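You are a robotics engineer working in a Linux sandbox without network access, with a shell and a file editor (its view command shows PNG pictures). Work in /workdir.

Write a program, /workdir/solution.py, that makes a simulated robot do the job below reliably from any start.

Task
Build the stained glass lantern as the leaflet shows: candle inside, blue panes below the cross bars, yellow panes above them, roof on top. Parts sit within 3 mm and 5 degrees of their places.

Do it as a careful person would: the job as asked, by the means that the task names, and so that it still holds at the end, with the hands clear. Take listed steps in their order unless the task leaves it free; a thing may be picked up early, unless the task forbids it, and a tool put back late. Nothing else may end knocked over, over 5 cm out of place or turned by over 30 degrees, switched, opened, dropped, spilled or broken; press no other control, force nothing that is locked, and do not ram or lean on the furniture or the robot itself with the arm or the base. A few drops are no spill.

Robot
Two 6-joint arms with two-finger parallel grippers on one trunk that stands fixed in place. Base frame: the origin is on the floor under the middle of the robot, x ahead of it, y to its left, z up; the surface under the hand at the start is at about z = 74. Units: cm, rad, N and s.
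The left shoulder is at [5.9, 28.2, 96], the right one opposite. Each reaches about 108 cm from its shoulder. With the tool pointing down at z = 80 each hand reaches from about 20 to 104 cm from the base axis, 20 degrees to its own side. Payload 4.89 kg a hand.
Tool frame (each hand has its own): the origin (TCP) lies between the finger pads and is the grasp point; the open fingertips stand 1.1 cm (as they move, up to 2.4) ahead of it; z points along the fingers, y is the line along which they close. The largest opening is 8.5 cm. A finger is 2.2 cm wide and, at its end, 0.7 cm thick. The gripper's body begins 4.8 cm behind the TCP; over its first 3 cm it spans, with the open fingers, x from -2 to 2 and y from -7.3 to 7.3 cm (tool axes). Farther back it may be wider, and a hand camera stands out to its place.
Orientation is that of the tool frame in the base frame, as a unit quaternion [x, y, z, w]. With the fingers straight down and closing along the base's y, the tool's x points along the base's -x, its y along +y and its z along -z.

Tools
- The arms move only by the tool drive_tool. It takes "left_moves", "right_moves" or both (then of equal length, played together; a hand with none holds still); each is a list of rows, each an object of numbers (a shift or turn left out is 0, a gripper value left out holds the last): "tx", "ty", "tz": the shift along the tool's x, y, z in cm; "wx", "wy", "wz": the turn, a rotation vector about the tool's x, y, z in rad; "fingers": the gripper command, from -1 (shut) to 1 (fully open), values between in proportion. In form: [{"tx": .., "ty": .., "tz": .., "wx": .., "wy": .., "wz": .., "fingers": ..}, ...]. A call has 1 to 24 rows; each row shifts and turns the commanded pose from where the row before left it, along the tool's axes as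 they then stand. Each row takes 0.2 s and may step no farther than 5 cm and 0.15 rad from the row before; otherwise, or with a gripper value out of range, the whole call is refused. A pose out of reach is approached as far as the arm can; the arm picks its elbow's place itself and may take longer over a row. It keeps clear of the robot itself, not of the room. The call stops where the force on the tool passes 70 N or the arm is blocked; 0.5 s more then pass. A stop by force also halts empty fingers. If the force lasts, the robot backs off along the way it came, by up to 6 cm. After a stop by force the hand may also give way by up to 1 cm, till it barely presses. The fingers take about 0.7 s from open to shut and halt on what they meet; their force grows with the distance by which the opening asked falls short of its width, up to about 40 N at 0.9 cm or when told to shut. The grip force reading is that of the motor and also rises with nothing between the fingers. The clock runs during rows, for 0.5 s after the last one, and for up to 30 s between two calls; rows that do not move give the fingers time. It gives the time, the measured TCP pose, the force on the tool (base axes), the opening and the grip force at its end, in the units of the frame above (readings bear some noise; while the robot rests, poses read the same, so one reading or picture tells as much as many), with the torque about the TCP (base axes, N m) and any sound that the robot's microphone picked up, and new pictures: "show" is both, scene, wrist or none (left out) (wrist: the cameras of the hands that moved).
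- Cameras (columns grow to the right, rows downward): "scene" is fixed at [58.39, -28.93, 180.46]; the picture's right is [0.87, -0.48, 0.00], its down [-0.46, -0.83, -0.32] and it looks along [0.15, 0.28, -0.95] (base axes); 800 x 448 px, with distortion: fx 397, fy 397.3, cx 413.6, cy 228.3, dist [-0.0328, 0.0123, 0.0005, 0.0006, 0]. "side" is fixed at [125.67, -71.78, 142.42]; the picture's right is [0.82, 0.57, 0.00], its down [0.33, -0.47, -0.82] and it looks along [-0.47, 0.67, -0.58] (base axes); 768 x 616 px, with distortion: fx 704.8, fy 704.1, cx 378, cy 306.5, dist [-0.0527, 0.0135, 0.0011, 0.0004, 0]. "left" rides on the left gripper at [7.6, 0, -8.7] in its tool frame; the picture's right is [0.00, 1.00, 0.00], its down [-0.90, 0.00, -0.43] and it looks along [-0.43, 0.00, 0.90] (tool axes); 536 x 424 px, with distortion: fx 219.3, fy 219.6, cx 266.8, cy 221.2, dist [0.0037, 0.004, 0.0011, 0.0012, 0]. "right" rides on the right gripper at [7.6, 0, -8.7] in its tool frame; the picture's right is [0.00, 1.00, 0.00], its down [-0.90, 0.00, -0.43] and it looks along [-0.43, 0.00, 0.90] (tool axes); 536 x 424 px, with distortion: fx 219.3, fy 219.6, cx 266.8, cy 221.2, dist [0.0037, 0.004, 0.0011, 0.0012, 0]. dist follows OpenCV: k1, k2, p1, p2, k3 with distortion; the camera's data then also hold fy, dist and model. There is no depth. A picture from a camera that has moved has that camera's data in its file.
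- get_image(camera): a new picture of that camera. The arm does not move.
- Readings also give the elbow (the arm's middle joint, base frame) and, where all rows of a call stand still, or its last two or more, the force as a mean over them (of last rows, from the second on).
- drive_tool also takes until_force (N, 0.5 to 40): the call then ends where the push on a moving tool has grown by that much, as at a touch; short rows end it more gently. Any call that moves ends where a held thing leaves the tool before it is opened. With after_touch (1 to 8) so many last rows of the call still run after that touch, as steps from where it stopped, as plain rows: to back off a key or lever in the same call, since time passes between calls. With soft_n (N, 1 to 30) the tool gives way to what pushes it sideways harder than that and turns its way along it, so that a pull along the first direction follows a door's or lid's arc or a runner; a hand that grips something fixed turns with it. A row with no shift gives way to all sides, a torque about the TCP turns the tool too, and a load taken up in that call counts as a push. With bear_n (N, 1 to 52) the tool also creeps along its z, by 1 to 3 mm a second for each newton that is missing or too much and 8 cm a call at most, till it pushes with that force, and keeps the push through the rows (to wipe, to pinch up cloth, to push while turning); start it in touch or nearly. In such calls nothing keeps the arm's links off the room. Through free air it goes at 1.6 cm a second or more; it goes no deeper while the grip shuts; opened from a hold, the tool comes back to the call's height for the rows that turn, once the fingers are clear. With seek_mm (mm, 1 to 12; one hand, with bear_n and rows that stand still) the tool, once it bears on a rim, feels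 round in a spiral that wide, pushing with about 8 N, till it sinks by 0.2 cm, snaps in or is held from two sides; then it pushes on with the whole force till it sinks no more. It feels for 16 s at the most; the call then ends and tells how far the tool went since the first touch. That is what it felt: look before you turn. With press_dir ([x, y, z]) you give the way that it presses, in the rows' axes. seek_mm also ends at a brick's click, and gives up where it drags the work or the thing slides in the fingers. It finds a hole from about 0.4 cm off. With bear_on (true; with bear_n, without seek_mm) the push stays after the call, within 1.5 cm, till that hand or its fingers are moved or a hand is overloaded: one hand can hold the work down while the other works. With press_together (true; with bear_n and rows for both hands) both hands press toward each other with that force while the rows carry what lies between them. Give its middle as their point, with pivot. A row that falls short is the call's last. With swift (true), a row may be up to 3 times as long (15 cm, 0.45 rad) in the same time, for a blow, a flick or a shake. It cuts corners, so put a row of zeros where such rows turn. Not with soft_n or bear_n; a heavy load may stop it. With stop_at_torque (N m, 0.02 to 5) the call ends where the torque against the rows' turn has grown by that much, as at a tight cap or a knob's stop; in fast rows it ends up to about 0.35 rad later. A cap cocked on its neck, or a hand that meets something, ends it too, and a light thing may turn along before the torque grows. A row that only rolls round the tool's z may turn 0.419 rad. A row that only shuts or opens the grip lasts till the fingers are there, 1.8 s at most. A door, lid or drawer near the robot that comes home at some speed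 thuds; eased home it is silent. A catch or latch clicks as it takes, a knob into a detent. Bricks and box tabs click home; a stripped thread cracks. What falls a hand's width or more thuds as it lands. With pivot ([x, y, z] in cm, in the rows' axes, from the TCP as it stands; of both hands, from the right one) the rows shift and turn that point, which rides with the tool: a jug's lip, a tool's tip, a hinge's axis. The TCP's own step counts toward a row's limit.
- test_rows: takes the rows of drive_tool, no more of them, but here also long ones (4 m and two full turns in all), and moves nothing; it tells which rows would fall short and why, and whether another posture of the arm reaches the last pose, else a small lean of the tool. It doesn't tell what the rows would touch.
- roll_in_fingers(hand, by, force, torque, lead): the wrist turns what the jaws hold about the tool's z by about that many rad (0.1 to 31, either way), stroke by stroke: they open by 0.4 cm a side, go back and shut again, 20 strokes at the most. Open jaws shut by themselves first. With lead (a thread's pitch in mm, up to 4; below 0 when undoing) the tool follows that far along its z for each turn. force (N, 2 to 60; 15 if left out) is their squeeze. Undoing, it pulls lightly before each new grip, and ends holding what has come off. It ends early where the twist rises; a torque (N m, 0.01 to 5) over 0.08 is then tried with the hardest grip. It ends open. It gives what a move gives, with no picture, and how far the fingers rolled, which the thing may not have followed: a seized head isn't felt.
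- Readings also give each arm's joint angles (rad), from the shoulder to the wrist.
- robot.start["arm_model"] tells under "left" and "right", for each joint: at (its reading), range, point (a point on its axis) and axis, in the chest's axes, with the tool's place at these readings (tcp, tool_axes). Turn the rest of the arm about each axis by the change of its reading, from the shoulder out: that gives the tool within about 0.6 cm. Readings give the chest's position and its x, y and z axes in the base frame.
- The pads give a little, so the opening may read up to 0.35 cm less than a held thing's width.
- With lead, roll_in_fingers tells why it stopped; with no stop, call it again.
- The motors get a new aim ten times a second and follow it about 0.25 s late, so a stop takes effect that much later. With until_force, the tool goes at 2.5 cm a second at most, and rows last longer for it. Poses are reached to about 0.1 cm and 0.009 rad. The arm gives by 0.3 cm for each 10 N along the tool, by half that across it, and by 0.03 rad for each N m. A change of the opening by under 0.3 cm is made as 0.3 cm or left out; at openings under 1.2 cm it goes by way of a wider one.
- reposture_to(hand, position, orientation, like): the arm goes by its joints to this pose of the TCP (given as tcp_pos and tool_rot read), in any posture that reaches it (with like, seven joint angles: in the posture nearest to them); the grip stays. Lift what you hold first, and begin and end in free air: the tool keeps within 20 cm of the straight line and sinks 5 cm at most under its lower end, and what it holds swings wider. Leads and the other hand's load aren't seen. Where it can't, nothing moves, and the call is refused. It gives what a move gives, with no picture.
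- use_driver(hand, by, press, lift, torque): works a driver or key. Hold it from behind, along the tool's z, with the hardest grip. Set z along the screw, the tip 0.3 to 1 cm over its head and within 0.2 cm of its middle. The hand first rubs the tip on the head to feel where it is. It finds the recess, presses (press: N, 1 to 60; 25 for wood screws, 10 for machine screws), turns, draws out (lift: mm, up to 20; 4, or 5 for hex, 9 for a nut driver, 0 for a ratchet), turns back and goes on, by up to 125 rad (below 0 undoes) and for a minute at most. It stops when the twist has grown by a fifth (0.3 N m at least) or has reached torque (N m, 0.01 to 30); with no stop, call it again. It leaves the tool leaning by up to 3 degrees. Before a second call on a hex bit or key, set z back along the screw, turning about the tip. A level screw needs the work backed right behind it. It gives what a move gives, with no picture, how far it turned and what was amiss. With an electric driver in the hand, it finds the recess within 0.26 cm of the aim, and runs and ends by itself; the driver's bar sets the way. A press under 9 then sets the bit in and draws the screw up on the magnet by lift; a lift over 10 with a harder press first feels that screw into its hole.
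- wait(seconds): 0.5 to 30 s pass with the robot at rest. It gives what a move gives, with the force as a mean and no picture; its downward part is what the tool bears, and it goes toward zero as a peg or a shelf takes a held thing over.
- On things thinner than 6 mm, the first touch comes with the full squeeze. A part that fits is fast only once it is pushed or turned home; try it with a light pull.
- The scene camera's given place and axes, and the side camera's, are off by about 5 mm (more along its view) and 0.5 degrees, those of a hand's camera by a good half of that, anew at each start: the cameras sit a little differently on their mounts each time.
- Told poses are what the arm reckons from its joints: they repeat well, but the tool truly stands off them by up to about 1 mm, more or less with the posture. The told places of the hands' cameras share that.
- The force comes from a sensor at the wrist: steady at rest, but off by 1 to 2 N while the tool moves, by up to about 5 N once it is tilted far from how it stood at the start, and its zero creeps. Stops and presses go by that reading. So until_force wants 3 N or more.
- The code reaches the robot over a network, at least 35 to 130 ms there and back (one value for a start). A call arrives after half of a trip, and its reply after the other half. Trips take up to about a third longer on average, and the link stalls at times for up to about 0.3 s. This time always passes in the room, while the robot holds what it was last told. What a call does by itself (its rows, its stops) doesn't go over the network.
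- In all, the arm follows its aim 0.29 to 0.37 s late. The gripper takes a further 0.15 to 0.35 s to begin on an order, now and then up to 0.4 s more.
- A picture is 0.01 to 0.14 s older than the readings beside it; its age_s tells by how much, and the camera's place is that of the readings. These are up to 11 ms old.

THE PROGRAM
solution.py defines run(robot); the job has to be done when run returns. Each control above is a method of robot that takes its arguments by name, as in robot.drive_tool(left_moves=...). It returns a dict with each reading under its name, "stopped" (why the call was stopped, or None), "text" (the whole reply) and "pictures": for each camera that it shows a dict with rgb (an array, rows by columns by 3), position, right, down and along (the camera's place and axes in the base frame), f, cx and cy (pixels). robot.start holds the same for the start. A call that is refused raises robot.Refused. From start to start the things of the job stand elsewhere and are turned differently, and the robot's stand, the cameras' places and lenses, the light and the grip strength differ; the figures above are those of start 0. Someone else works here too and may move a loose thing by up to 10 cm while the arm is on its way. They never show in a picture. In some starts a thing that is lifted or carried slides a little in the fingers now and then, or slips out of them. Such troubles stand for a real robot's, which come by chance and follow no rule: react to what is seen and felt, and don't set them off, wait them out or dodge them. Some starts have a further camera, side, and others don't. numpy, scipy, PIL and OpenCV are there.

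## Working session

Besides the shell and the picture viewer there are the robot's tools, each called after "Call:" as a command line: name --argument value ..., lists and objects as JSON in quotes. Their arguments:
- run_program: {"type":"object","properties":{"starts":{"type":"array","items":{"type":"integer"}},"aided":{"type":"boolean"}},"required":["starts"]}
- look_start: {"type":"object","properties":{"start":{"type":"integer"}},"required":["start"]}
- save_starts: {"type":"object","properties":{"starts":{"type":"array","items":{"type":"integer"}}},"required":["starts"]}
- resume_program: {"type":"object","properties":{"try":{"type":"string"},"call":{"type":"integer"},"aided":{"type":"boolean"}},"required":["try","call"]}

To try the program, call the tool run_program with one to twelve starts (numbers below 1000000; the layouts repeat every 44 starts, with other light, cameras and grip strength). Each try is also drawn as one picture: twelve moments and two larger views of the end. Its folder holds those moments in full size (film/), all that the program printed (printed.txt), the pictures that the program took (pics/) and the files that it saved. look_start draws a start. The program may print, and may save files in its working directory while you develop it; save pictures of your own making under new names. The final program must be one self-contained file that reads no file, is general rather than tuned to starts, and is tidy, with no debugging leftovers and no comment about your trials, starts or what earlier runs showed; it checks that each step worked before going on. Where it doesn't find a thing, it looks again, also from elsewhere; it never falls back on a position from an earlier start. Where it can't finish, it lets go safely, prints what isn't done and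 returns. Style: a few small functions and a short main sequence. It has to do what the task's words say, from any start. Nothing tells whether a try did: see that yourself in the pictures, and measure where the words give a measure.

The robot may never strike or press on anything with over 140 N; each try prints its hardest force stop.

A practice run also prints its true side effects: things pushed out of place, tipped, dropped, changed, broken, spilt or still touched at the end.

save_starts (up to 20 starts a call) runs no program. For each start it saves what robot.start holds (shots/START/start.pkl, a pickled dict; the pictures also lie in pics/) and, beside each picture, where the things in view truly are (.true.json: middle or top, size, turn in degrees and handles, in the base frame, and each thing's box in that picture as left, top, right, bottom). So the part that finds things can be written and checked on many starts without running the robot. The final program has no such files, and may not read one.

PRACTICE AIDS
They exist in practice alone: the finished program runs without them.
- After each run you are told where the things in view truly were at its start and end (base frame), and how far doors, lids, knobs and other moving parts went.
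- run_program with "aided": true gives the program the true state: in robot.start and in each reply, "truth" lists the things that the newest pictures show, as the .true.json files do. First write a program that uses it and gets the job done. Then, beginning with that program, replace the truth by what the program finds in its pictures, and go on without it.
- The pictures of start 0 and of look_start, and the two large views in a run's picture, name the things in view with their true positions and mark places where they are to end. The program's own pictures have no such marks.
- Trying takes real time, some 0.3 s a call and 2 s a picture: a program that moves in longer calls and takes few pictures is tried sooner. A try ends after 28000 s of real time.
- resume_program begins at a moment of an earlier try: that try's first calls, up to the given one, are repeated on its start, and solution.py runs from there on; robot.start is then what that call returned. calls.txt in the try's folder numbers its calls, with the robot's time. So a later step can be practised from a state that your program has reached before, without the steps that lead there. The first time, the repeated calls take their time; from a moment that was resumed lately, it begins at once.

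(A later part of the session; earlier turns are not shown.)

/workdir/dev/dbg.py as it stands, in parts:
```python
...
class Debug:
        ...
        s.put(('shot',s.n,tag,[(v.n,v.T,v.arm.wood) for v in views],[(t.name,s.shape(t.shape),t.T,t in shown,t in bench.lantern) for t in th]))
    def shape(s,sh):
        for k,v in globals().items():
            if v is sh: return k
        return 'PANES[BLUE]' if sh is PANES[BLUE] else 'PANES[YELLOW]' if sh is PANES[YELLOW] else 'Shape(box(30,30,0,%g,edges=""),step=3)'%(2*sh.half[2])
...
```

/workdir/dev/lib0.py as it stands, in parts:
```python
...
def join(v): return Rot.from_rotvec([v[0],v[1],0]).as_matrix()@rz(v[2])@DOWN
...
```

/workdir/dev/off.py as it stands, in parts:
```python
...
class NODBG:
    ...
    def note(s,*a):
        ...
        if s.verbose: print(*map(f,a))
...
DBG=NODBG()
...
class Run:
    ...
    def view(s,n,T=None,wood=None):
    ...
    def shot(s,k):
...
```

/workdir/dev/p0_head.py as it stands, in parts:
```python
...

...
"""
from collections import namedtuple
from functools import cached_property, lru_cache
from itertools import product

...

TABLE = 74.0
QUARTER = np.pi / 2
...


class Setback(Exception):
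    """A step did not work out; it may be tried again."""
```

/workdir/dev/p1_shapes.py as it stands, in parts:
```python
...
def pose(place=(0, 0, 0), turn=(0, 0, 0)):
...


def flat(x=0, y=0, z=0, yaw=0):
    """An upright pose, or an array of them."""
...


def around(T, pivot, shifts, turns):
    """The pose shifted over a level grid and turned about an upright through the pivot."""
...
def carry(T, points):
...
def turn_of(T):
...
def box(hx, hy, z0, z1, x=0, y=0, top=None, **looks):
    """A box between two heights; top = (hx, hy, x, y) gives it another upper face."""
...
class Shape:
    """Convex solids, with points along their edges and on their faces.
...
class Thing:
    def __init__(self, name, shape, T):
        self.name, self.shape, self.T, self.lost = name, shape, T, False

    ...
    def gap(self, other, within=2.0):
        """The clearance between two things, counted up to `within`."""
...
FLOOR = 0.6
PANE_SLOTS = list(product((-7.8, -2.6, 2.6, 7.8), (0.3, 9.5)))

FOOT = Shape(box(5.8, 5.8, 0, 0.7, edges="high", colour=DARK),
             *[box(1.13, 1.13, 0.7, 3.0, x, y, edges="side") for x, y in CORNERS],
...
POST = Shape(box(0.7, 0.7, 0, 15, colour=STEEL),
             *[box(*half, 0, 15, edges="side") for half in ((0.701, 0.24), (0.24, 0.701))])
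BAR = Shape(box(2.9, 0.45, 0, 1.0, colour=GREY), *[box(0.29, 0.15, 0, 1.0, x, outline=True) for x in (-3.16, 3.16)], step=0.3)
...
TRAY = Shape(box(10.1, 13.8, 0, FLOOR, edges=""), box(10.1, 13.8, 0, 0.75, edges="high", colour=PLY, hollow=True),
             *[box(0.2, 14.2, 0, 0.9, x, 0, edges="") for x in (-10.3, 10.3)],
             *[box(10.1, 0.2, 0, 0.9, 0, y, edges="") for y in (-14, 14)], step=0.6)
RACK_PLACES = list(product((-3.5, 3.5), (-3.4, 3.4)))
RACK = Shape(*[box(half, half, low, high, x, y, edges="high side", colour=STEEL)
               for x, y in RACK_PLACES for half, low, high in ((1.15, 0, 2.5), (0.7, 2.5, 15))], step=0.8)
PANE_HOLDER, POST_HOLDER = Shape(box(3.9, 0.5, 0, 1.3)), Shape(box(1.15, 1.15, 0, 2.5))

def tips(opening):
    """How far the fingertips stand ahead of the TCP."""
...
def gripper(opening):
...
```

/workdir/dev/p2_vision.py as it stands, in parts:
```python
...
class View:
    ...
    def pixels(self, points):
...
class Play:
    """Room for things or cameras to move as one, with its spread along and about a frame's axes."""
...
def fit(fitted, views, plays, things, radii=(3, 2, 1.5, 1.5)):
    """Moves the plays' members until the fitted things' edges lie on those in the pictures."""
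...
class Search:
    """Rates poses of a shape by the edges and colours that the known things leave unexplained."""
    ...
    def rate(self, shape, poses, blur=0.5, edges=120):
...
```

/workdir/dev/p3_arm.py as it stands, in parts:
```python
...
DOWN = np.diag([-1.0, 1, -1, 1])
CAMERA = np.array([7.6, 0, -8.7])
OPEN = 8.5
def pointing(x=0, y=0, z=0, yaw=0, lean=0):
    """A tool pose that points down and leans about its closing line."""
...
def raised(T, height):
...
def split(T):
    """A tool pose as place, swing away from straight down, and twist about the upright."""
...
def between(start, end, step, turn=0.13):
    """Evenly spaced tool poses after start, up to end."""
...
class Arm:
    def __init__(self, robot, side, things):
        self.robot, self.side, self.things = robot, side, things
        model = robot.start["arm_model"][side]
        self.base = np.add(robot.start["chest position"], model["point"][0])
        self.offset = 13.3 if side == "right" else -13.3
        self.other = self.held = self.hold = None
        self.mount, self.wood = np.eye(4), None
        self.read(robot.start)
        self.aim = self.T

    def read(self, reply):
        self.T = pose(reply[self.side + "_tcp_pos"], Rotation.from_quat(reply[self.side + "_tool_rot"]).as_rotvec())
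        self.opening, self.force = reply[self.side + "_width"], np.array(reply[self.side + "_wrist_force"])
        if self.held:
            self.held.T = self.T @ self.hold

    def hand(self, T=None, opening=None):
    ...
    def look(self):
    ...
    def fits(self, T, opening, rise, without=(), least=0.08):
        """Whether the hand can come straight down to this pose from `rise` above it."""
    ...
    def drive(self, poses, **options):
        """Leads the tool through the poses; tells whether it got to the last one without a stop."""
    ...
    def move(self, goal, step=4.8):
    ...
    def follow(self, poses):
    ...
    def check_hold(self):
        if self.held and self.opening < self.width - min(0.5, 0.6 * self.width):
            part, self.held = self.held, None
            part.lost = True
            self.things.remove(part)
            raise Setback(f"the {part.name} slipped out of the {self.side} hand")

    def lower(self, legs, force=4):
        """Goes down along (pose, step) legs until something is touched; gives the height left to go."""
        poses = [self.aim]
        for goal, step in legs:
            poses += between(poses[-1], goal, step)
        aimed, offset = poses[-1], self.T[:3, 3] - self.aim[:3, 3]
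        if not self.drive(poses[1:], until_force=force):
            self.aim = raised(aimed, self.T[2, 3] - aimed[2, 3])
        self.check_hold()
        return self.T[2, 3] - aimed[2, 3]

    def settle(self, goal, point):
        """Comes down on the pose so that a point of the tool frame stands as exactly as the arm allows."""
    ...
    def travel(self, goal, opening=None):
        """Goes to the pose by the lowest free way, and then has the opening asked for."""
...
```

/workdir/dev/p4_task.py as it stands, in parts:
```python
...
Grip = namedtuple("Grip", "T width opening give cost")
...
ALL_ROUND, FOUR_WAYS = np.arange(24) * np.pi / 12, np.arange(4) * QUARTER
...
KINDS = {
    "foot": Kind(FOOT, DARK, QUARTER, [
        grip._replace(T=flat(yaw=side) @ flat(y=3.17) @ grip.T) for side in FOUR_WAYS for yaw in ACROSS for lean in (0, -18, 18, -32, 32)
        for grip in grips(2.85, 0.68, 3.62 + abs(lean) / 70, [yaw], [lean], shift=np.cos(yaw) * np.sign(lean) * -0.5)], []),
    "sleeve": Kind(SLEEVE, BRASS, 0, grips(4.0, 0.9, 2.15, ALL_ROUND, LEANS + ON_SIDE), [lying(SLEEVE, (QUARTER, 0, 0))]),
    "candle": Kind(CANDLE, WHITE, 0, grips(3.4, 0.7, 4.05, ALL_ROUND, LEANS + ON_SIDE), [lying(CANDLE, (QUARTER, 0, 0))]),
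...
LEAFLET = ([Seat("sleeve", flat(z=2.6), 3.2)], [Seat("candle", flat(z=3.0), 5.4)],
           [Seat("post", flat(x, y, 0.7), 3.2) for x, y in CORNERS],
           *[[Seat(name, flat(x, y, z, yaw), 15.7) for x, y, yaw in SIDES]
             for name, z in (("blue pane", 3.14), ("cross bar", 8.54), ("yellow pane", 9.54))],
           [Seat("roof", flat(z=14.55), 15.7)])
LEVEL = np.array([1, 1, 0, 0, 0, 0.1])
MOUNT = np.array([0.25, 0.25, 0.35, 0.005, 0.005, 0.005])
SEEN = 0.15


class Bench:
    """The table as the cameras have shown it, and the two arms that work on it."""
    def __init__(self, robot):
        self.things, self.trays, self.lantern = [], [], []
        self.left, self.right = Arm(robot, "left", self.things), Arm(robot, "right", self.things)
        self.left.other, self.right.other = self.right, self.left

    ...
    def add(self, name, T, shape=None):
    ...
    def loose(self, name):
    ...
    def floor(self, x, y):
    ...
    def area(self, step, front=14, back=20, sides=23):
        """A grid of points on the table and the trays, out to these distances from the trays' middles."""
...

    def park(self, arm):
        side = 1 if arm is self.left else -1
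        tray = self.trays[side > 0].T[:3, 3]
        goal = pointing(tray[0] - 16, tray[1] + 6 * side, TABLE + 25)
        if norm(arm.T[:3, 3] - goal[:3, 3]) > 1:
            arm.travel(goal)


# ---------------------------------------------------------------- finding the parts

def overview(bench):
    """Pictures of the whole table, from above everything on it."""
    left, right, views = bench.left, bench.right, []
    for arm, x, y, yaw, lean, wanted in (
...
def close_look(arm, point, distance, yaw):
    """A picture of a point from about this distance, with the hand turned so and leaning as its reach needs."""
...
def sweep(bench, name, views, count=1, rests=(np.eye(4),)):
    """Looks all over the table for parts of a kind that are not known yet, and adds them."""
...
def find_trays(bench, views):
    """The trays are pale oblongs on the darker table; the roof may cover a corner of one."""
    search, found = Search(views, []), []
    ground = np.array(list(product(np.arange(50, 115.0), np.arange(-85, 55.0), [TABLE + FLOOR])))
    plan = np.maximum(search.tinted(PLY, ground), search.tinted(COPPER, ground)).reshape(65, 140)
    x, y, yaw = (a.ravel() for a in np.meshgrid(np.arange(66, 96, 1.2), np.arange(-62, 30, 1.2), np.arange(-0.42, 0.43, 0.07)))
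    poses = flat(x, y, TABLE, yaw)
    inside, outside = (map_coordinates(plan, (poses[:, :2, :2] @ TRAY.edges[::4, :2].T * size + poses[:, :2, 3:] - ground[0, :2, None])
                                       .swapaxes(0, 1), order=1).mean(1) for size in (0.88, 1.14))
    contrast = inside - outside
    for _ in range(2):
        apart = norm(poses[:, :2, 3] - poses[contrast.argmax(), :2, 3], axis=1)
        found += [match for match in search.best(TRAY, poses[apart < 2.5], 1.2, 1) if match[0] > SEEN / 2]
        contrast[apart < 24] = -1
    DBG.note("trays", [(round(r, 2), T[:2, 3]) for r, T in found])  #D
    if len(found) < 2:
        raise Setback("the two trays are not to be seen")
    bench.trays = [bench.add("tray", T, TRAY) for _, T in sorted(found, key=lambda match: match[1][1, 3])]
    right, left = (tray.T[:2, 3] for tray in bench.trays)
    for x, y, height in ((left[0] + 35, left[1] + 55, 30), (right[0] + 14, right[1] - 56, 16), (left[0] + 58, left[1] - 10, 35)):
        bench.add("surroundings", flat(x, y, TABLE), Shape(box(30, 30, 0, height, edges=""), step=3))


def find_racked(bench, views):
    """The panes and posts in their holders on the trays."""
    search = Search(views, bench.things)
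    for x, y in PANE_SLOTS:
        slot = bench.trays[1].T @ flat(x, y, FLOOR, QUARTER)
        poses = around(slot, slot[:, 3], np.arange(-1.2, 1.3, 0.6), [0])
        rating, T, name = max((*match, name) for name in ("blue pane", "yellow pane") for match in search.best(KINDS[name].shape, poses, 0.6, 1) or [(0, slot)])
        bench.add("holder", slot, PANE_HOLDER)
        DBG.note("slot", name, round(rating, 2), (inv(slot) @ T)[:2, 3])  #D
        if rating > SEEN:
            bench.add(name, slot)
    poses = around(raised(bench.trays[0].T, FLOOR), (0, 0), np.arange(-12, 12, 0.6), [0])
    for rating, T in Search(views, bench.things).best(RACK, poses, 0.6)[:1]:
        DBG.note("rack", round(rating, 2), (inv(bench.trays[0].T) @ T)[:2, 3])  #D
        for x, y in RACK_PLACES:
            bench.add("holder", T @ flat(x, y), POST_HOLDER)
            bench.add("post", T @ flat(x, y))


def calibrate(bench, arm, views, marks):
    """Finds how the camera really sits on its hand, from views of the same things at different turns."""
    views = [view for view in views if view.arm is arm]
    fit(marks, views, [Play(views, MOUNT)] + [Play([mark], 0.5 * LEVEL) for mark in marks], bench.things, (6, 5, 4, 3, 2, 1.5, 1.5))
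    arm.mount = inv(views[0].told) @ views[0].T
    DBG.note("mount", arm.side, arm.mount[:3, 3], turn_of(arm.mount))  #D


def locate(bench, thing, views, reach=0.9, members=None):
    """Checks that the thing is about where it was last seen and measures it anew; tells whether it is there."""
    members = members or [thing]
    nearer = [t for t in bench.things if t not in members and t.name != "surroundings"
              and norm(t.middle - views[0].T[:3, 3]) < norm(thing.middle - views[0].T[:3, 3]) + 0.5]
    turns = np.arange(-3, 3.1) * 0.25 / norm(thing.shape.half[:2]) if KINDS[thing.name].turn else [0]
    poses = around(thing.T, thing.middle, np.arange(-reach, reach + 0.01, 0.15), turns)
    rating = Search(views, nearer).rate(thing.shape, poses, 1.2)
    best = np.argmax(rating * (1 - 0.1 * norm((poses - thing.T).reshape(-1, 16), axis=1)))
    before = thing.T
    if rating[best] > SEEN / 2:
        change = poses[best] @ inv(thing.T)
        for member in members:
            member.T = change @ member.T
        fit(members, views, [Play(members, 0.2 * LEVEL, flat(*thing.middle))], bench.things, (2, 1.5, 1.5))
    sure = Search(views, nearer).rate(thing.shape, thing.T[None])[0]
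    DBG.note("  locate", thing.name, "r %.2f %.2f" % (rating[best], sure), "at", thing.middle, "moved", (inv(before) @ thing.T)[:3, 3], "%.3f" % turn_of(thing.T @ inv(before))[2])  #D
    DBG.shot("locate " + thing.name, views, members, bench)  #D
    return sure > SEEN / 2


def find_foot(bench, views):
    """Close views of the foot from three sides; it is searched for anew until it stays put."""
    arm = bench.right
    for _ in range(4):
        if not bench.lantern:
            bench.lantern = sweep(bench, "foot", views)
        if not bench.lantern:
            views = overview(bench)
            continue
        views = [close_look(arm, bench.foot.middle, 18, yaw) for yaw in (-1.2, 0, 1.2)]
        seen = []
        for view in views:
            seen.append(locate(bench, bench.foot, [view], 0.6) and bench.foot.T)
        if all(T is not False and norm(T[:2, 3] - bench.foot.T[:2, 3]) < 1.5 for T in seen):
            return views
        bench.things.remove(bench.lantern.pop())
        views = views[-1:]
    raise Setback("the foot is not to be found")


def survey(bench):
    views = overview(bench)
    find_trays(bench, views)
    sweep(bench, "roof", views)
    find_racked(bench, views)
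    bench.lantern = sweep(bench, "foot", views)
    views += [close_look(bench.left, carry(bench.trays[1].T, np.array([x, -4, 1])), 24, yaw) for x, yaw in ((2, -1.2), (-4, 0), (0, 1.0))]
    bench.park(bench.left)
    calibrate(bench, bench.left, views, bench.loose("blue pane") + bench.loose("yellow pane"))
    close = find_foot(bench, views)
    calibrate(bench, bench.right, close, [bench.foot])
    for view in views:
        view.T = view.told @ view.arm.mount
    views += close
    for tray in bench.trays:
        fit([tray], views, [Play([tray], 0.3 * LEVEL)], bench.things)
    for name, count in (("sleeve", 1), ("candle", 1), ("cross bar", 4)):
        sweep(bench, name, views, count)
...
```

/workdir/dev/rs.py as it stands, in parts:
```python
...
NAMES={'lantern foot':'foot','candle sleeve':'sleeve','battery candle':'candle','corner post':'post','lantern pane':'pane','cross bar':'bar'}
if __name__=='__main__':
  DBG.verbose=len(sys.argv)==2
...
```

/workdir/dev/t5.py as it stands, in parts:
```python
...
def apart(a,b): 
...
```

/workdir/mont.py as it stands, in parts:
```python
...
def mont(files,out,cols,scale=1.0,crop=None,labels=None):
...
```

View /tmp/a.png

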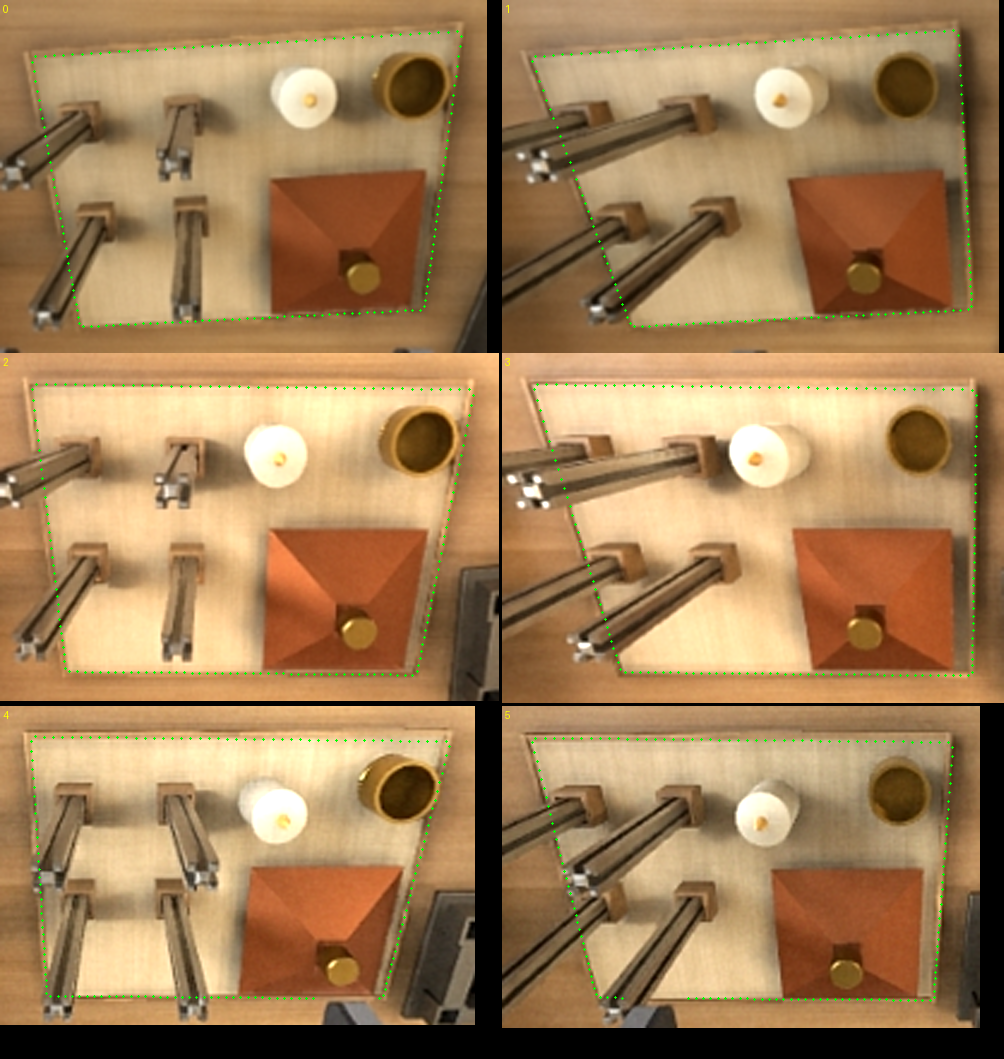

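```bash
cd /workdir/dev; python - <<'EOF'
s=open('p1_shapes.py').read()
old=s[s.index("RACK_PLACES = "):s.index("PANE_HOLDER, POST")]
s=s.replace(old,"").replace("PANE_SLOTS = list(product((-7.8, -2.6, 2.6, 7.8), (0.3, 9.5)))\n","PANE_SLOTS = list(product((-7.8, -2.6, 2.6, 7.8), (0.3, 9.5)))\nPOST_SLOTS = list(product((-6, 1), (-11, -4.2)))\n")
open('p1_shapes.py','w').write(s)
s=open('p4_task.py').read()
old=s[s.index("    for _ in range(2):\n        apart"):s.index("def locate")]
new='''    for _ in range(2):
        T = poses[contrast.argmax()]
        near = around(T, T[:, 3], np.arange(-1.6, 1.7, 0.4), np.arange(-0.08, 0.09, 0.02))
        rating = search.rate(TRAY, near, 1.5)
        DBG.note("tray", round(rating.max(), 2), round(contrast.max(), 2), near[rating.argmax()][:2, 3])  #D
        if rating.max() < SEEN / 2:
            raise Setback("the two trays are not to be seen")
        found.append(near[rating.argmax()])
        contrast[norm(poses[:, :2, 3] - T[:2, 3], axis=1) < 24] = -1
    bench.trays = [bench.add("tray", T, TRAY) for T in sorted(found, key=lambda T: T[1, 3])]
    right, left = (tray.T[:2, 3] for tray in bench.trays)
    for x, y, height in ((left[0] + 35, left[1] + 55, 30), (right[0] + 14, right[1] - 56, 16), (left[0] + 58, left[1] - 10, 35)):
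        bench.add("surroundings", flat(x, y, TABLE), Shape(box(30, 30, 0, height, edges=""), step=3))


def find_racked(bench, views):
    """Each tray with its holders and the posts or panes in them."""
    search, posts, panes = Search(views, bench.things), bench.trays[:1], bench.trays[1:]
    for x, y in POST_SLOTS:
        slot = posts[0].T @ flat(x, y, FLOOR)
        posts += [bench.add("holder", slot, POST_HOLDER), bench.add("post", slot)]
    for x, y in PANE_SLOTS:
        slot = panes[0].T @ flat(x, y, FLOOR, QUARTER)
        poses = around(slot, slot[:, 3], np.arange(-0.9, 1, 0.15), [0])
        rating, name = max((search.rate(KINDS[name].shape, poses, 1).max(), name) for name in ("blue pane", "yellow pane"))
        DBG.note("slot", name, round(rating, 2))  #D
        panes += [bench.add("holder", slot, PANE_HOLDER)] + [bench.add(name, slot) for _ in range(int(rating > SEEN))]
    return posts, panes


def calibrate(bench, arm, views, group):
    """Finds how the camera really sits on its hand, from views of a group of things at different turns."""
    views = [view for view in views if view.arm is arm]
    fit([thing for thing in group if thing.name != "holder"], views,
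        [Play(views, MOUNT), Play(group, 0.5 * LEVEL, group[0].T)], bench.things, (6, 5, 4, 3, 2, 1.5, 1.5))
    arm.mount = inv(views[0].told) @ views[0].T
    DBG.note("mount", arm.side, arm.mount[:3, 3], turn_of(arm.mount))  #D


'''
s=s.replace(old,new)
s=s.replace("    find_racked(bench, views)\n    bench.lantern","    posts, panes = find_racked(bench, views)\n    bench.lantern")
s=s.replace('bench.loose("blue pane") + bench.loose("yellow pane"))','panes)').replace("calibrate(bench, bench.right, close, [bench.foot])","calibrate(bench, bench.right, close, bench.lantern)")
s=s.replace("""    for tray in bench.trays:
        fit([tray], views, [Play([tray], 0.3 * LEVEL)], bench.things)
""","""    fit(posts[:1], views, [Play(posts, 0.3 * LEVEL, posts[0].T)], bench.things)
""")
open('p4_task.py','w').write(s)
EOF
(python rs.py 008_start{0,1,2,3,4,5} & python rs.py 008_start{6,7,8,9,10,11}; wait); python rs.py 008_start3 | grep -E "mount|tray|sweep"
```

```text
008_start6 {'foot': 0.07, 'sleeve': 0.1, 'candle': 0.17, 'post': 0.14, 'pane': 0.05, 'bar': 0.1} 37
008_start7 {'foot': 0.11, 'sleeve': 0.15, 'candle': 0.17, 'post': 0.19, 'pane': 0.07, 'bar': 0.14} 37
008_start8 {'foot': 0.04, 'sleeve': 0.04, 'candle': 0.07, 'post': 0.2, 'pane': 0.11, 'bar': 0.04} 37
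008_start9 {'foot': 0.07, 'sleeve': 0.15, 'candle': 0.2, 'post': 0.08, 'pane': 0.17, 'bar': 0.2} 37
008_start10 {'foot': 0.15, 'sleeve': 0.19, 'candle': 0.23, 'post': 0.26, 'pane': 0.1, 'bar': 0.17} 37
008_start11 {'foot': 0.13, 'sleeve': 0.07, 'candle': 0.13, 'post': 0.11, 'pane': 0.07, 'bar': 0.08} 37
008_start0 {'foot': 0.17, 'sleeve': 0.26, 'candle': 0.26, 'post': 0.2, 'pane': 0.06, 'bar': 0.18} 37
008_start1 {'foot': 0.07, 'sleeve': 0.09, 'candle': 0.15, 'post': 0.51, 'pane': 0.14, 'bar': 0.07} 37
008_start2 {'foot': 0.08, 'sleeve': 0.08, 'candle': 0.08, 'post': 0.14, 'pane': 0.09, 'bar': 1.15} 37
008_start3 {'foot': 0.15, 'sleeve': 0.13, 'candle': 0.11, 'post': 0.19, 'pane': 0.1, 'bar': 0.17} 37
008_start4 {'foot': 0.07, 'sleeve': 0.13, 'candle': 0.11, 'post': 0.1, 'pane': 0.04, 'bar': 0.05} 37
008_start5 {'foot': 0.09, 'sleeve': 0.1, 'candle': 0.13, 'post': 0.14, 'pane': 0.1, 'bar': 0.13} 37
tray 0.18 0.54 [ 77.2 -38. ]
tray 0.21 0.47 [77.2  8.4]
sweep roof [0.482 0.03 ] [[ 80.95 -31.06  77.75]]
sweep foot [0.274 0.104 0.041] [[ 78.46 -15.3   75.6 ]]
mount left [-0.102  0.063 -0.664] [ 0.005 -0.     0.002]
mount right [-0.351  0.235 -0.137] [ 0.005 -0.001  0.   ]
sweep sleeve [0.452] [[ 69.95 -28.08  76.  ]]
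sweep candle [0.309 0.093 0.086] [[ 82.67 -44.61  77.8 ]]
sweep cross bar [0.403 0.382 0.369 0.32  0.175 0.162] [[75.33 -1.71 75.1 ] [80.72 -2.79 75.1 ] [72.43 -1.63 75.1 ] [85.72 -0.65 75.1 ]]
```

```bash
cd /workdir/dev; python - <<'EOF'
s=open('p4_task.py').read()
old=s[s.index("def find_foot"):s.index("def survey")]
new='''def find_foot(bench, views=()):
    """Close views of the foot from three sides; where they do not show it, it is searched for."""
    for attempt in range(5):
        if views:
            built = bench.lantern
            bench.things[:] = [thing for thing in bench.things if thing not in built]
            for found in sweep(bench, "foot", views):
                built += [found][len(built):]
                change = max((found.T @ flat(yaw=yaw) @ inv(bench.foot.T) for yaw in FOUR_WAYS), key=lambda T: T[0, 0])
                bench.things.remove(found)
                shift(built, change)
            bench.things += built
        views, places = [], []
        for yaw in (-1.2, 0, 1.2) if bench.lantern else ():
            views.append(close_look(bench.right, bench.foot.middle, 18, yaw))
            if not locate(bench, bench.lantern, views[-1:]):
                break
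            places.append(bench.foot.middle)
        if len(places) == 3 and np.ptp(places, axis=0).max() < 1.5:
            return views
        views = views[-1:] if views and attempt % 2 == 0 else overview(bench)
    raise Setback("the foot is not to be found")


'''
s=s.replace(old,new)
old=s[s.index("def locate"):s.index("def find_foot")]
new='''def shift(things, change):
    for thing in things:
        thing.T = change @ thing.T


def locate(bench, group, views, reach=0.9):
    """Measures a group of things anew by its first one; tells whether that is still about where it was."""
    thing, eye = group[0], views[0].T[:3, 3]
    search = Search(views, [t for t in bench.things if t not in group and t.name != "surroundings"
                            and norm(t.middle - eye) < norm(thing.middle - eye) + 0.5])
    turns = np.arange(-3, 3.1) * 0.25 / norm(thing.shape.half[:2]) if KINDS[thing.name].turn else [0]
    poses = around(thing.T, thing.middle, np.arange(-reach, reach + 0.01, 0.15), turns)
    rating = search.rate(thing.shape, poses, 1.2)
    best = np.argmax(rating * (1 - 0.1 * norm((poses - thing.T).reshape(-1, 16), axis=1)))
    before = thing.T  #D
    if rating[best] > SEEN / 2:
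        shift(group, poses[best] @ inv(thing.T))
        fit([thing], views, [Play(group, 0.2 * LEVEL, flat(*thing.middle))], bench.things, (2, 1.5, 1.5))
    sure = search.rate(thing.shape, thing.T[None])[0]
    DBG.note("  locate", thing.name, "r %.2f %.2f" % (rating[best], sure), "at", thing.middle, "moved", (inv(before) @ thing.T)[:3, 3], "%.3f" % turn_of(thing.T @ inv(before))[2], DBG.error(thing))  #D
    DBG.shot("locate " + thing.name, views, [thing], bench)  #D
    return sure > 0.8 * SEEN


'''
s=s.replace(old,new)
s=s.replace("    bench.lantern = sweep(bench, \"foot\", views)\n    views += [close_look","    views += [close_look")
old=s[s.index("    def park"):s.index("\n\n# ---------------------------------------------------------------- finding")]
new='''    def park(self, arm):
        side = 1 if arm is self.left else -1
        tray = self.trays[side > 0].T[:3, 3]
        goal = pointing(tray[0] - 22, tray[1] + (18 if side > 0 else -4), TABLE + 26)
        if norm(arm.T[:3, 3] - goal[:3, 3]) > 1:
            arm.travel(goal)

    @contextmanager
    def imagining(self, things):
        self.things += things
        yield
        del self.things[len(self.things) - len(things):]
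'''
s=s.replace(old,new)
open('p4_task.py','w').write(s)
s=open('p0_head.py').read()
s=s.replace("from functools","from contextlib import contextmanager\nfrom functools")
open('p0_head.py','w').write(s)
s=open('p3_arm.py').read()
s=s.replace("""            part, self.held = self.held, None
            part.lost = True
""","""            part, self.held = self.held, None
""").replace("        aimed, offset = poses[-1], self.T[:3, 3] - self.aim[:3, 3]\n","        aimed = poses[-1]\n")
open('p3_arm.py','w').write(s)
s=open('p1_shapes.py').read()
s=s.replace("self.name, self.shape, self.T, self.lost = name, shape, T, False","self.name, self.shape, self.T = name, shape, T")
open('p1_shapes.py','w').write(s)
s=open('dbg.py').read()
s=s.replace("    def shape(s,sh):","""    def error(s,t):
        c=[np.array(x['centre']) for x in s.truth or [] if x['name'].split()[-1]==t.name.split()[-1]]
        m=t.middle
        e=min((m-x for x in c),key=norm,default=None)
        return ['ERR',e] if e is not None and norm(e)<2 else ''
    def shape(s,sh):""")
open('dbg.py','w').write(s)
EOF
cat > p5_build.py <<'EOF'
# ---------------------------------------------------------------- taking and setting down

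def hover(part, grip):
    """How far above its grip the hand stands when the fingers are just over the part."""
    return carry(part.T, part.shape.points)[:, 2].max() - carry(part.T @ grip.T, gripper(grip.width).points)[:, 2].min() + 1.5


def takes(bench, arm, part):
    """The grips by which the arm can take the part as it lies, the best first."""
    for grip in sorted(KINDS[part.name].grips, key=lambda grip: grip.cost + 0.2 * abs(split(part.T @ grip.T)[5])):
        T = part.T @ grip.T
        if abs(T[2, 1]) < 0.1 and T[2, 2] < -0.55:
            lack = max(0, bench.floor(*part.middle[:2]) + 0.2 - carry(T, gripper(grip.width).points)[:, 2].min())
            grip = grip._replace(T=inv(part.T) @ raised(T, lack))
            if lack <= grip.give and arm.fits(part.T @ grip.T, grip.opening, hover(part, grip), [part]):
                yield grip


def grasp(bench, arm, group, wanted):
    """Shuts the fingers on the group's first thing by a wanted grip, after a look from right above it."""
    part = group[0]
    for _ in range(3):
        grip = next(filter(wanted, takes(bench, arm, part)), None)
        if not grip:
            raise Setback(f"the {arm.side} hand cannot take the {part.name}")
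        arm.travel(raised(part.T @ grip.T, hover(part, grip)), grip.opening)
        expected = part.T
        if not locate(bench, group, [arm.look()], 1.5 if part.name == "cross bar" else 0.75):
            bench.missed.append(part)
            raise Setback(f"the {part.name} is not where it was")
        if norm(part.T - expected) < 0.5 and arm.fits(part.T @ grip.T, grip.opening, 0, [part], 0):
            break
    goal = part.T @ grip.T
    arm.move(raised(goal, hover(part, grip) - 0.7), 1)
    if arm.lower([(raised(goal, 0.8), 0.5), (goal, 0.25)], 6) < 0.25:
        arm.grip(0)
        if abs(arm.opening - grip.width) < max(0.35, 0.06 * grip.width):
            return grip
        arm.grip(grip.opening)
    arm.move(raised(goal, hover(part, grip)), 1)
    raise Setback(f"the {arm.side} hand missed the {part.name}")


def pick(bench, arm, part, wanted):
    grip = grasp(bench, arm, [part], wanted)
    hold = inv(grip.T)
    hold[[0, 2], 3] = (inv(arm.T) @ part.T)[[0, 2], 3]
    arm.held, arm.hold, arm.width = part, hold, arm.opening
    arm.follow(between(arm.aim, raised(arm.aim, 3.2), 0.8))


def release(arm, rise):
    arm.held = None
    arm.grip(max(1.3, arm.width + 1))
    arm.follow(between(arm.aim, raised(arm.aim, 1), 0.5) + between(raised(arm.aim, 1), raised(arm.aim, rise), 2))


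def set_down(arm, spot):
    part, goal = arm.held, spot @ inv(arm.hold)
    arm.travel(raised(goal, 2))
    for _ in range(3):
        if arm.lower([(raised(goal, -0.4), 0.2)]) < 0.7:
            break
    part.T = spot
    release(arm, hover(part, Grip(inv(arm.hold), arm.width, 0, 0, 0)))


def spots(bench, part, near):
    """Free places to stand the part on, the nearest first."""
    room = Shape(box(*part.shape.half[:2] + 1.2, 0.3, 2 * part.shape.half[2]))
    for point in sorted(bench.area(1.5, 9, 14, 14), key=lambda p: norm(p - part.middle) / 2 + norm(p - near)):
        for yaw in np.arange(8) * np.pi / 4:
            probe = Thing("room", room, flat(*point, yaw))
            if all(thing is part or probe.gap(thing, 0.1) > 0.05 for thing in bench.things):
                yield probe.T


def restage(bench, parts, wanted, planned=()):
    """Stands one of the parts up where the right hand can take it by a wanted grip, even beside the planned things."""
    for part, arm in product(parts, (bench.right, bench.left)):
        grips, plan = list(takes(bench, arm, part)), None
        middle = (bench.foot.middle + bench.trays[1].middle) / 2

        def serves(grip):
            return arm.fits(spot @ grip.T, grip.opening, 5, [part], 0.1)

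        with bench.imagining(list(planned)):
            for spot in islice(spots(bench, part, middle), 1500 * bool(grips)):
                if any(map(serves, grips)) and any(map(wanted, takes(bench, bench.right, Thing(part.name, part.shape, spot)))):
                    plan = spot
                    break
        if plan is not None:
            DBG.note(" restage", part.name, part.middle, "by", arm.side, "to", spot[:3, 3], turn_of(spot)[2:])  #D
            pick(bench, arm, part, serves)
            set_down(arm, spot)
            bench.park(bench.left)
            return
    raise Setback(f"no hand can take a {parts[0].name}")


# ---------------------------------------------------------------- bringing the foot within reach

def slide(start, end):
    """Upright poses a centimetre apart."""
    return [T @ DOWN for T in between(start @ DOWN, start @ inv(start) @ end @ DOWN, 1, 0.08)]


def foot_path(bench):
    """A way between the trays to the nearest place where the right hand can reach all round the lantern."""
    foot = bench.foot.T

    def clearance(T):
        return min(Thing("foot", PLATE, T).gap(tray) for tray in bench.trays)

    def length(a, b):
        return norm((b - a)[..., :2, 3], axis=-1) + 6 * norm((b - a)[..., :2, 0], axis=-1)

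    poses = around(foot, foot[:, 3], np.arange(-24, 24.1, 1), np.arange(-6, 7) * 0.13)
    sites = poses[(norm(poses[:, :2, 3] - bench.right.base[:2], axis=1) < REACH - 1.5) & (poses[:, 0, 3] > bench.trays[0].T[0, 3] - 8)]
    least = min(0.4, clearance(foot) - 0.15)
    for site in islice((T for T in sites[np.argsort(length(foot, sites))] if clearance(T) > 0.8), 3):
        for via in poses[np.argsort(length(foot, poses) + length(poses, site) + 0.01 * length(foot, poses))][:4000]:
            if clearance(via) > least and all(clearance(T) > least for T in slide(foot, via) + slide(via, site)):
                return slide(foot, via) + slide(via, site)
    raise Setback("there is no way to bring the foot within reach")


def clear_way(bench, path):
    """Moves the parts that lie in the foot's way or could not be taken beside the finished lantern."""
    planned = [Thing("site", PLATE, T) for T in path] + [Thing("site", TOWER, path[-1])]
    for part in [part for name in KINDS for part in bench.loose(name)]:
        with bench.imagining(planned):
            fine = part.gap(planned[-1], 7) >= 7 or any(next(takes(bench, arm, part), None) for arm in (bench.right, bench.left))
        if not fine or (len(path) > 1 and min(map(part.gap, planned)) < 0.6):
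            restage(bench, [part], lambda grip: grip.cost < 1.5, planned)


def fetch_foot(bench):
    """Slides the foot nearer if the right arm could not build on it where it stands."""
    for _ in range(4):
        if norm(bench.foot.T[:2, 3] - bench.right.base[:2]) < REACH:
            return clear_way(bench, [bench.foot.T])
        path = foot_path(bench)
        clear_way(bench, path)
        for share, arm in product((1, 0.6, 0.3), (bench.right, bench.left)):
            way = path[:1 + int(share * len(path))]

            def reaches(grip):
                return all(arm.fits(T @ grip.T, grip.opening, 5, bench.lantern) for T in way[::-3])

            if any(map(reaches, takes(bench, arm, bench.foot))):
                bench.park(arm.other)
                grip = grasp(bench, arm, bench.lantern, reaches)
                DBG.note(" drag", bench.foot.middle, "to", way[-1][:3, 3], "turn", turn_of(way[-1] @ inv(bench.foot.T))[2:], arm.side, len(way))  #D
                hold, arm.width = inv(bench.foot.T) @ arm.aim, arm.opening
                arm.drive([T @ hold for T in way], until_force=25)
                shift(bench.lantern, arm.T @ inv(hold) @ inv(bench.foot.T))
                shift(bench.lantern, flat(*bench.foot.T[:2, 3], TABLE, turn_of(bench.foot.T)[2]) @ inv(bench.foot.T))
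                release(arm, 5)
                break
        bench.park(bench.left)
        find_foot(bench)
    raise Setback("the foot cannot be brought within reach")


# ---------------------------------------------------------------- fitting the parts

def landing(bench, seat, grip):
    """The part's pose on the foot, at a turn that lets the right hand lower it there by this grip, or None."""
    targets = [seat.T @ flat(yaw=yaw) for yaw in np.arange(0, 6.28, KINDS[seat.name].turn or np.pi / 6)]
    for target in sorted(targets, key=lambda T: abs(split(bench.foot.T @ T @ grip.T)[5])):
        if bench.right.fits(bench.foot.T @ target @ grip.T, max(1.3, grip.width + 1), seat.entry - seat.T[2, 3] + 1.5, bench.loose(seat.name)):
            return target


def watch(bench, point, stations):
    """Brings the left camera to see the point about along the right hand's closing line, clear of that hand's stations."""
    left, right = bench.left, bench.right
    line, options = np.arctan2(*right.T[1::-1, 1]), []
    for bearing, rise, distance, roll in product(np.arange(0.6, 3.9, 0.2), (0.55, 0.75, 1.0), (20, 24, 29), (0, np.pi)):
        T = flat(*point, bearing + np.pi) @ pose(turn=(0, rise - QUARTER, 0)) @ DOWN @ pose(turn=(0, 0, np.pi - roll))
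        T = T @ pose((0, 0, -distance), (0, 0.2, 0)) @ pose(-CAMERA)
        aside = np.arcsin(abs(np.sin(bearing - line)))
        options.append((abs(aside - 0.45) + rise + distance / 20 + 0.3 * abs(bearing - 2.2) + 0.1 * roll, len(options), T))
    with bench.imagining([right.hand(T, OPEN / 2) for T in stations]):
        goal = next((T for _, _, T in sorted(options) if left.room(T, OPEN) > 1.9), None)
    if goal is None:
        raise Setback("the left camera finds no place to watch from")
    left.travel(goal, OPEN)


def measure(bench):
    """Measures the lantern and the part in the right hand against each other, from both cameras."""
    arm, part = bench.right, bench.right.held
    own, side = views = [arm.look(), bench.left.look()]
    frame = [thing for thing in bench.lantern if thing.name in ("foot", "post")]
    if not locate(bench, bench.lantern, views, 0.6):
        bench.missed.append(bench.foot)
        raise Setback("the foot is not where it was")
    room = [Play(bench.lantern, 0.1 * LEVEL, flat(*bench.foot.middle)), Play([side], MOUNT / 2), Play([own], MOUNT / 8)]
    fit(frame, views, room, bench.things, (4, 3, 2))
    pads = arm.T @ pose((0, 0, tips(arm.width) - 0.9))
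    slides = np.array([(x, 0, z, 0, turn / norm(part.shape.half), 0) for x, z, turn in product(*[np.arange(-6, 7) * 0.15] * 3)])
    poses = np.array([pads @ pose(s[:3], s[3:]) @ inv(pads) @ part.T for s in slides])
    rating = Search(views, []).rate(part.shape, poses, 1.2) * (1 - 0.15 * norm(slides * (1, 1, 1, 1, norm(part.shape.half), 1), axis=1))
    part.T = poses[rating.argmax()]
    fit([*frame, part], views, [*room, Play([part], (0.2, 0.02, 0.2, 0.003, 0.03, 0.003), pads)], bench.things, (2, 1.5, 1.5, 1.5))
    DBG.note("  measure", part.name, "r %.2f" % rating.max(), slides[rating.argmax()], "hold", (inv(pads) @ part.T @ inv(arm.hold) @ inv(arm.T) @ pads)[:3, 3], turn_of(inv(arm.T) @ part.T @ inv(arm.hold)), "side", room[1].moved, "own", room[2].moved, DBG.error(part), DBG.error(bench.foot))  #D
    DBG.shot("measure " + part.name, views, [*frame, part], bench)  #D
    arm.hold = inv(arm.T) @ part.T
    if rating.max() < SEEN / 2:
        raise Setback(f"the {part.name} is not to be seen in the hand")


def insert(bench, seat):
    """Lowers the part in the right hand into its seat, feeling for the way in, and lets go."""
    arm, part, depth = bench.right, bench.right.held, seat.entry - seat.T[2, 3]
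    target = landing(bench, seat, Grip(inv(arm.hold), arm.width, 0, 0, 0))
    if target is None:
        raise Setback(f"the {part.name} cannot be fitted as it is held")

    def tool(height, nudge=(0, 0)):
        return bench.foot.T @ flat(*nudge, height) @ target @ inv(arm.hold)

    arm.travel(tool(depth + 1.5))
    watch(bench, carry(bench.foot.T, np.array([*seat.T[:2, 3] / 2, max(5, seat.entry - 2)])), [tool(h) for h in (0, depth / 2, depth + 6)])
    for attempt, nudge in enumerate(NUDGES):
        if attempt % 3 == 0:
            arm.move(tool(depth + 1.5), 1)
            measure(bench)
        arm.settle(tool(depth + 0.5, nudge), arm.hold[:3, 3])
        for force in (4, 8, 16):
            height = arm.T[2, 3] - tool(0)[2, 3]
            legs = [(tool(h, nudge), step) for h, step in ((depth - 0.7, 0.15), (0.5, 0.5), (-0.4, 0.15)) if h < min(height, depth)]
            left = arm.lower(legs, force) - 0.4
            DBG.note("  lowered", part.name, "left %.2f of %.2f" % (left, depth), nudge, force, arm.force)  #D
            if left < 0.2 or depth - 0.6 < left < depth + 0.2:
                break
        if left < 0.2:
            part.T = bench.foot.T @ target
            bench.lantern.append(part)
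            return release(arm, depth + 3)
        arm.move(tool(depth + 0.9, nudge), 0.8)
    raise Setback(f"the {part.name} does not go in")


def install(bench, seat):
    """Takes a part for the seat with the right hand, by way of a better place if need be, and fits it."""
    def wanted(grip):
        return landing(bench, seat, grip) is not None

    bench.park(bench.left)
    for _ in range(3):
        parts = sorted(bench.loose(seat.name), key=lambda part: norm(part.middle - bench.right.base))
        if not parts:
            raise Setback(f"no {seat.name} is to be seen")
        for part in parts:
            if any(map(wanted, takes(bench, bench.right, part))):
                DBG.note("install", part.name, part.middle, "to", seat.T[:3, 3])  #D
                pick(bench, bench.right, part, wanted)
                return insert(bench, seat)
        bench.park(bench.right)
        restage(bench, parts, wanted)
    raise Setback(f"the {seat.name} cannot be brought within reach")


def run(robot):
    bench = Bench(robot)
    survey(bench)
    fetch_foot(bench)
    for step in LEAFLET:
        for seat in sorted(step, key=lambda seat: -norm((bench.foot.T @ seat.T)[:3, 3] - bench.left.base)):
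            install(bench, seat)
    bench.park(bench.left)
    bench.park(bench.right)
EOF
python - <<'EOF'
s=open('/workdir/dev/p4_task.py').read()
s=s.replace("SEEN = 0.15\n","SEEN = 0.15\nREACH = 82.5\nNUDGES = [(0, 0), (0, 0), (0.2, 0), (0, 0), (-0.2, 0), (0, 0.2), (0, 0), (0, -0.2), (0.2, 0.2), (-0.2, -0.2), (0.2, -0.2), (-0.2, 0.2)]\n")
s=s.replace("self.things, self.trays, self.lantern = [], [], []","self.things, self.trays, self.lantern, self.missed = [], [], [], []")
open('/workdir/dev/p4_task.py','w').write(s)
s=open('/workdir/dev/p1_shapes.py').read()
s=s.replace("PANE_HOLDER, POST","PLATE, TOWER = Shape(box(5.8, 5.8, 0, 0.8)), Shape(box(4.6, 4.6, 0, 16))\nPANE_HOLDER, POST")
open('/workdir/dev/p1_shapes.py','w').write(s)
s=open('/workdir/dev/p0_head.py').read()
s=s.replace("import product","import islice, product")
open('/workdir/dev/p0_head.py','w').write(s)
EOF
cat > mock.py <<'EOF'
"""kinematic mock of the task layer on surveyed worlds"""
import off; from off import *
import traceback
G=off.__dict__
class Mock:
    def __init__(s):
        s.T={'left':pointing(60,28,100),'right':pointing(66,-36,102)}; s.w={'left':8.5,'right':8.5}; s.t=0; s.n=0
        s.start={'arm_model':{k:{'point':[[6,y,0]]} for k,y in(('left',42),('right',-42))},'chest position':[0,0,96],**s.rep()}
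    def rep(s):
        r={'stopped':None,'text':''}
        for k,T in s.T.items(): r.update({k+'_tcp_pos':T[:3,3],k+'_tool_rot':Rotation.from_matrix(T[:3,:3]).as_quat(),k+'_width':s.w[k],k+'_wrist_force':[0,0,0]})
        return r
    def drive_tool(s,**a):
        s.n+=1
        for k in s.T:
            for row in a.get(k+'_moves',[]):
                v=[row.get(q,0) for q in('tx','ty','tz','wx','wy','wz')]
                assert norm(v[:3])<=5 and norm(v[3:])<=.15,v
                s.T[k]=s.T[k]@pose(v[:3],v[3:]); s.t+=.2
                if 'fingers' in row:
                    s.w[k]=(row['fingers']+1)*4.25; s.t+=.7
                    if s.w[k]<.01: s.w[k]=sys._getframe(2).f_locals['grip'].width
        s.t+=.6
        return s.rep()
def world(b,st):
    for name,T,half in pickle.load(open(f'/tmp/w{st}.pkl','rb')):
        sh={'tray':TRAY,'holder':PANE_HOLDER if half[0]>2 else POST_HOLDER}.get(name) or (Shape(box(30,30,0,2*half[2],edges=""),step=3) if name=='surroundings' else None)
        t=b.add(name,T,sh)
        if name=='tray': b.trays.append(t)
        if name=='foot': b.lantern.append(t)
def trial(st,edit=None):
    m=Mock(); keep={}
    def survey(b):
        world(b,st); keep['b']=b
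        if edit: edit(b)
    G.update(survey=survey,locate=lambda *a,**k:True,measure=lambda b:None,find_foot=lambda *a:None,seated=lambda *a:True)
    Arm.look=lambda s:None
    t0=time.process_time()
    try: G['run'](m); res='ok'
    except Setback as e: res='SETBACK '+str(e)+' @'+' '.join(f.name for f in traceback.extract_tb(e.__traceback__)[2:])
    print(st,res,len(keep['b'].lantern),'sim %.0f calls %d cpu %.0f'%(m.t,m.n,time.process_time()-t0),flush=True)
    return keep['b']
if __name__=='__main__':
    note=DBG.note
    DBG.note=lambda *a: note(*a) if len(sys.argv)==2 and not a[0].startswith('  ') else None
    for st in sys.argv[1:]: trial(st)
EOF
timeout 500 python mock.py 0
```

```text
0 SETBACK no hand can take a cross bar @fetch_foot clear_way restage 1 sim 0 calls 0 cpu 1
```

```bash
cd /workdir/dev; cat > v6.py <<'EOF'
from rs import *
DBG.verbose=False
ims=[]
for st in (0,1,6,2,4,3):
    r=Run(f'008_start{st}'); tag,V,things,shown,lan=r.shot('survey')
    W=pickle.load(open(f'/tmp/w{st}.pkl','rb')); tray=Thing('tray',TRAY,W[1][1])
    bars=[Thing('b',BAR,T) for n,T,h in W if n=='cross bar']
    print(st,[(carry(inv(tray.T),b.middle).round(1),round(turn_of(inv(tray.T)@b.T)[2],2),round(Thing('b',BAR,raised(b.T,.2)).gap(tray),2),round(min(b.gap(o) for o in bars if o is not b),2)) for b in bars])
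    v=V[10]; c=v.pixels(carry(tray.T,np.array([0,-11,0.]))).astype(int)
    ims.append(cv2.resize(v.rgb[max(0,c[1]-100):c[1]+100,max(0,c[0]-90):c[0]+90].astype(np.uint8),None,fx=3,fy=3,interpolation=cv2.INTER_CUBIC))
mont(ims,'/tmp/a.png',3,1)
EOF
python v6.py | sed 's/array//g;s/np.float..//g'
```

```text
0 [(([  5.4, -15. ,   0.5]), (0.17), (-0.14), (1.47)), (([-7.9, -9.2,  1.1]), (1.58), (0.2), 2.0), (([ 0.3, -7.5,  1.1]), (0.72), (0.2), 2.0), (([ 7.8, -9.1,  1.1]), (1.56), (0.2), (1.47))]
1 [(([ -0.9, -14.5,   0.5]), (0.03), (-0.27), (1.41)), (([-2.7, -9.2,  1.1]), (1.57), (0.2), (1.41)), (([ 4.8, -7.7,  1.1]), (2.2), (0.2), (2.0)), (([-7.9, -9.2,  1.1]), (1.57), (0.2), (2.0))]
6 [(([ 2.6, -9.2,  1.1]), (1.57), (0.2), (1.92)), (([ -2.7, -15.1,   0.5]), (0.12), (0.09), (1.92)), (([ 7.8, -9.2,  1.1]), (1.57), (0.2), (2.0)), (([-7.8, -9.2,  1.1]), (1.57), (0.2), 2.0)]
2 [(([ -2.1, -16.7,   0.5]), (2.01), (-0.23), (0.91)), (([-2.5, -9.1,  1.1]), (1.57), (0.2), (0.91)), (([ 7.9, -9.2,  1.1]), (1.58), (0.2), 2.0), (([-5.1, -5.4,  1.1]), (1.6), (0.2), (1.57))]
4 [(([-0.2, -4.5,  1.1]), (1.58), (0.2), (2.0)), (([-7.9, -9.2,  1.1]), (1.57), (0.2), (2.0)), (([  5.4, -15.5,   0.5]), (0.3), (0.06), 2.0), (([ 4.6, -0.6,  1.1]), (1.6), (0.2), (2.0))]
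3 [(([-2.7, -9.1,  1.1]), (1.57), (0.2), (1.5)), (([  2.6, -10.7,   1.1]), (2.29), (0.2), (1.81)), (([-5.6, -8.7,  1.1]), (1.71), (0.2), (1.5)), (([ 7.8, -9. ,  1.1]), (1.57), (0.2), 2.0)]
```

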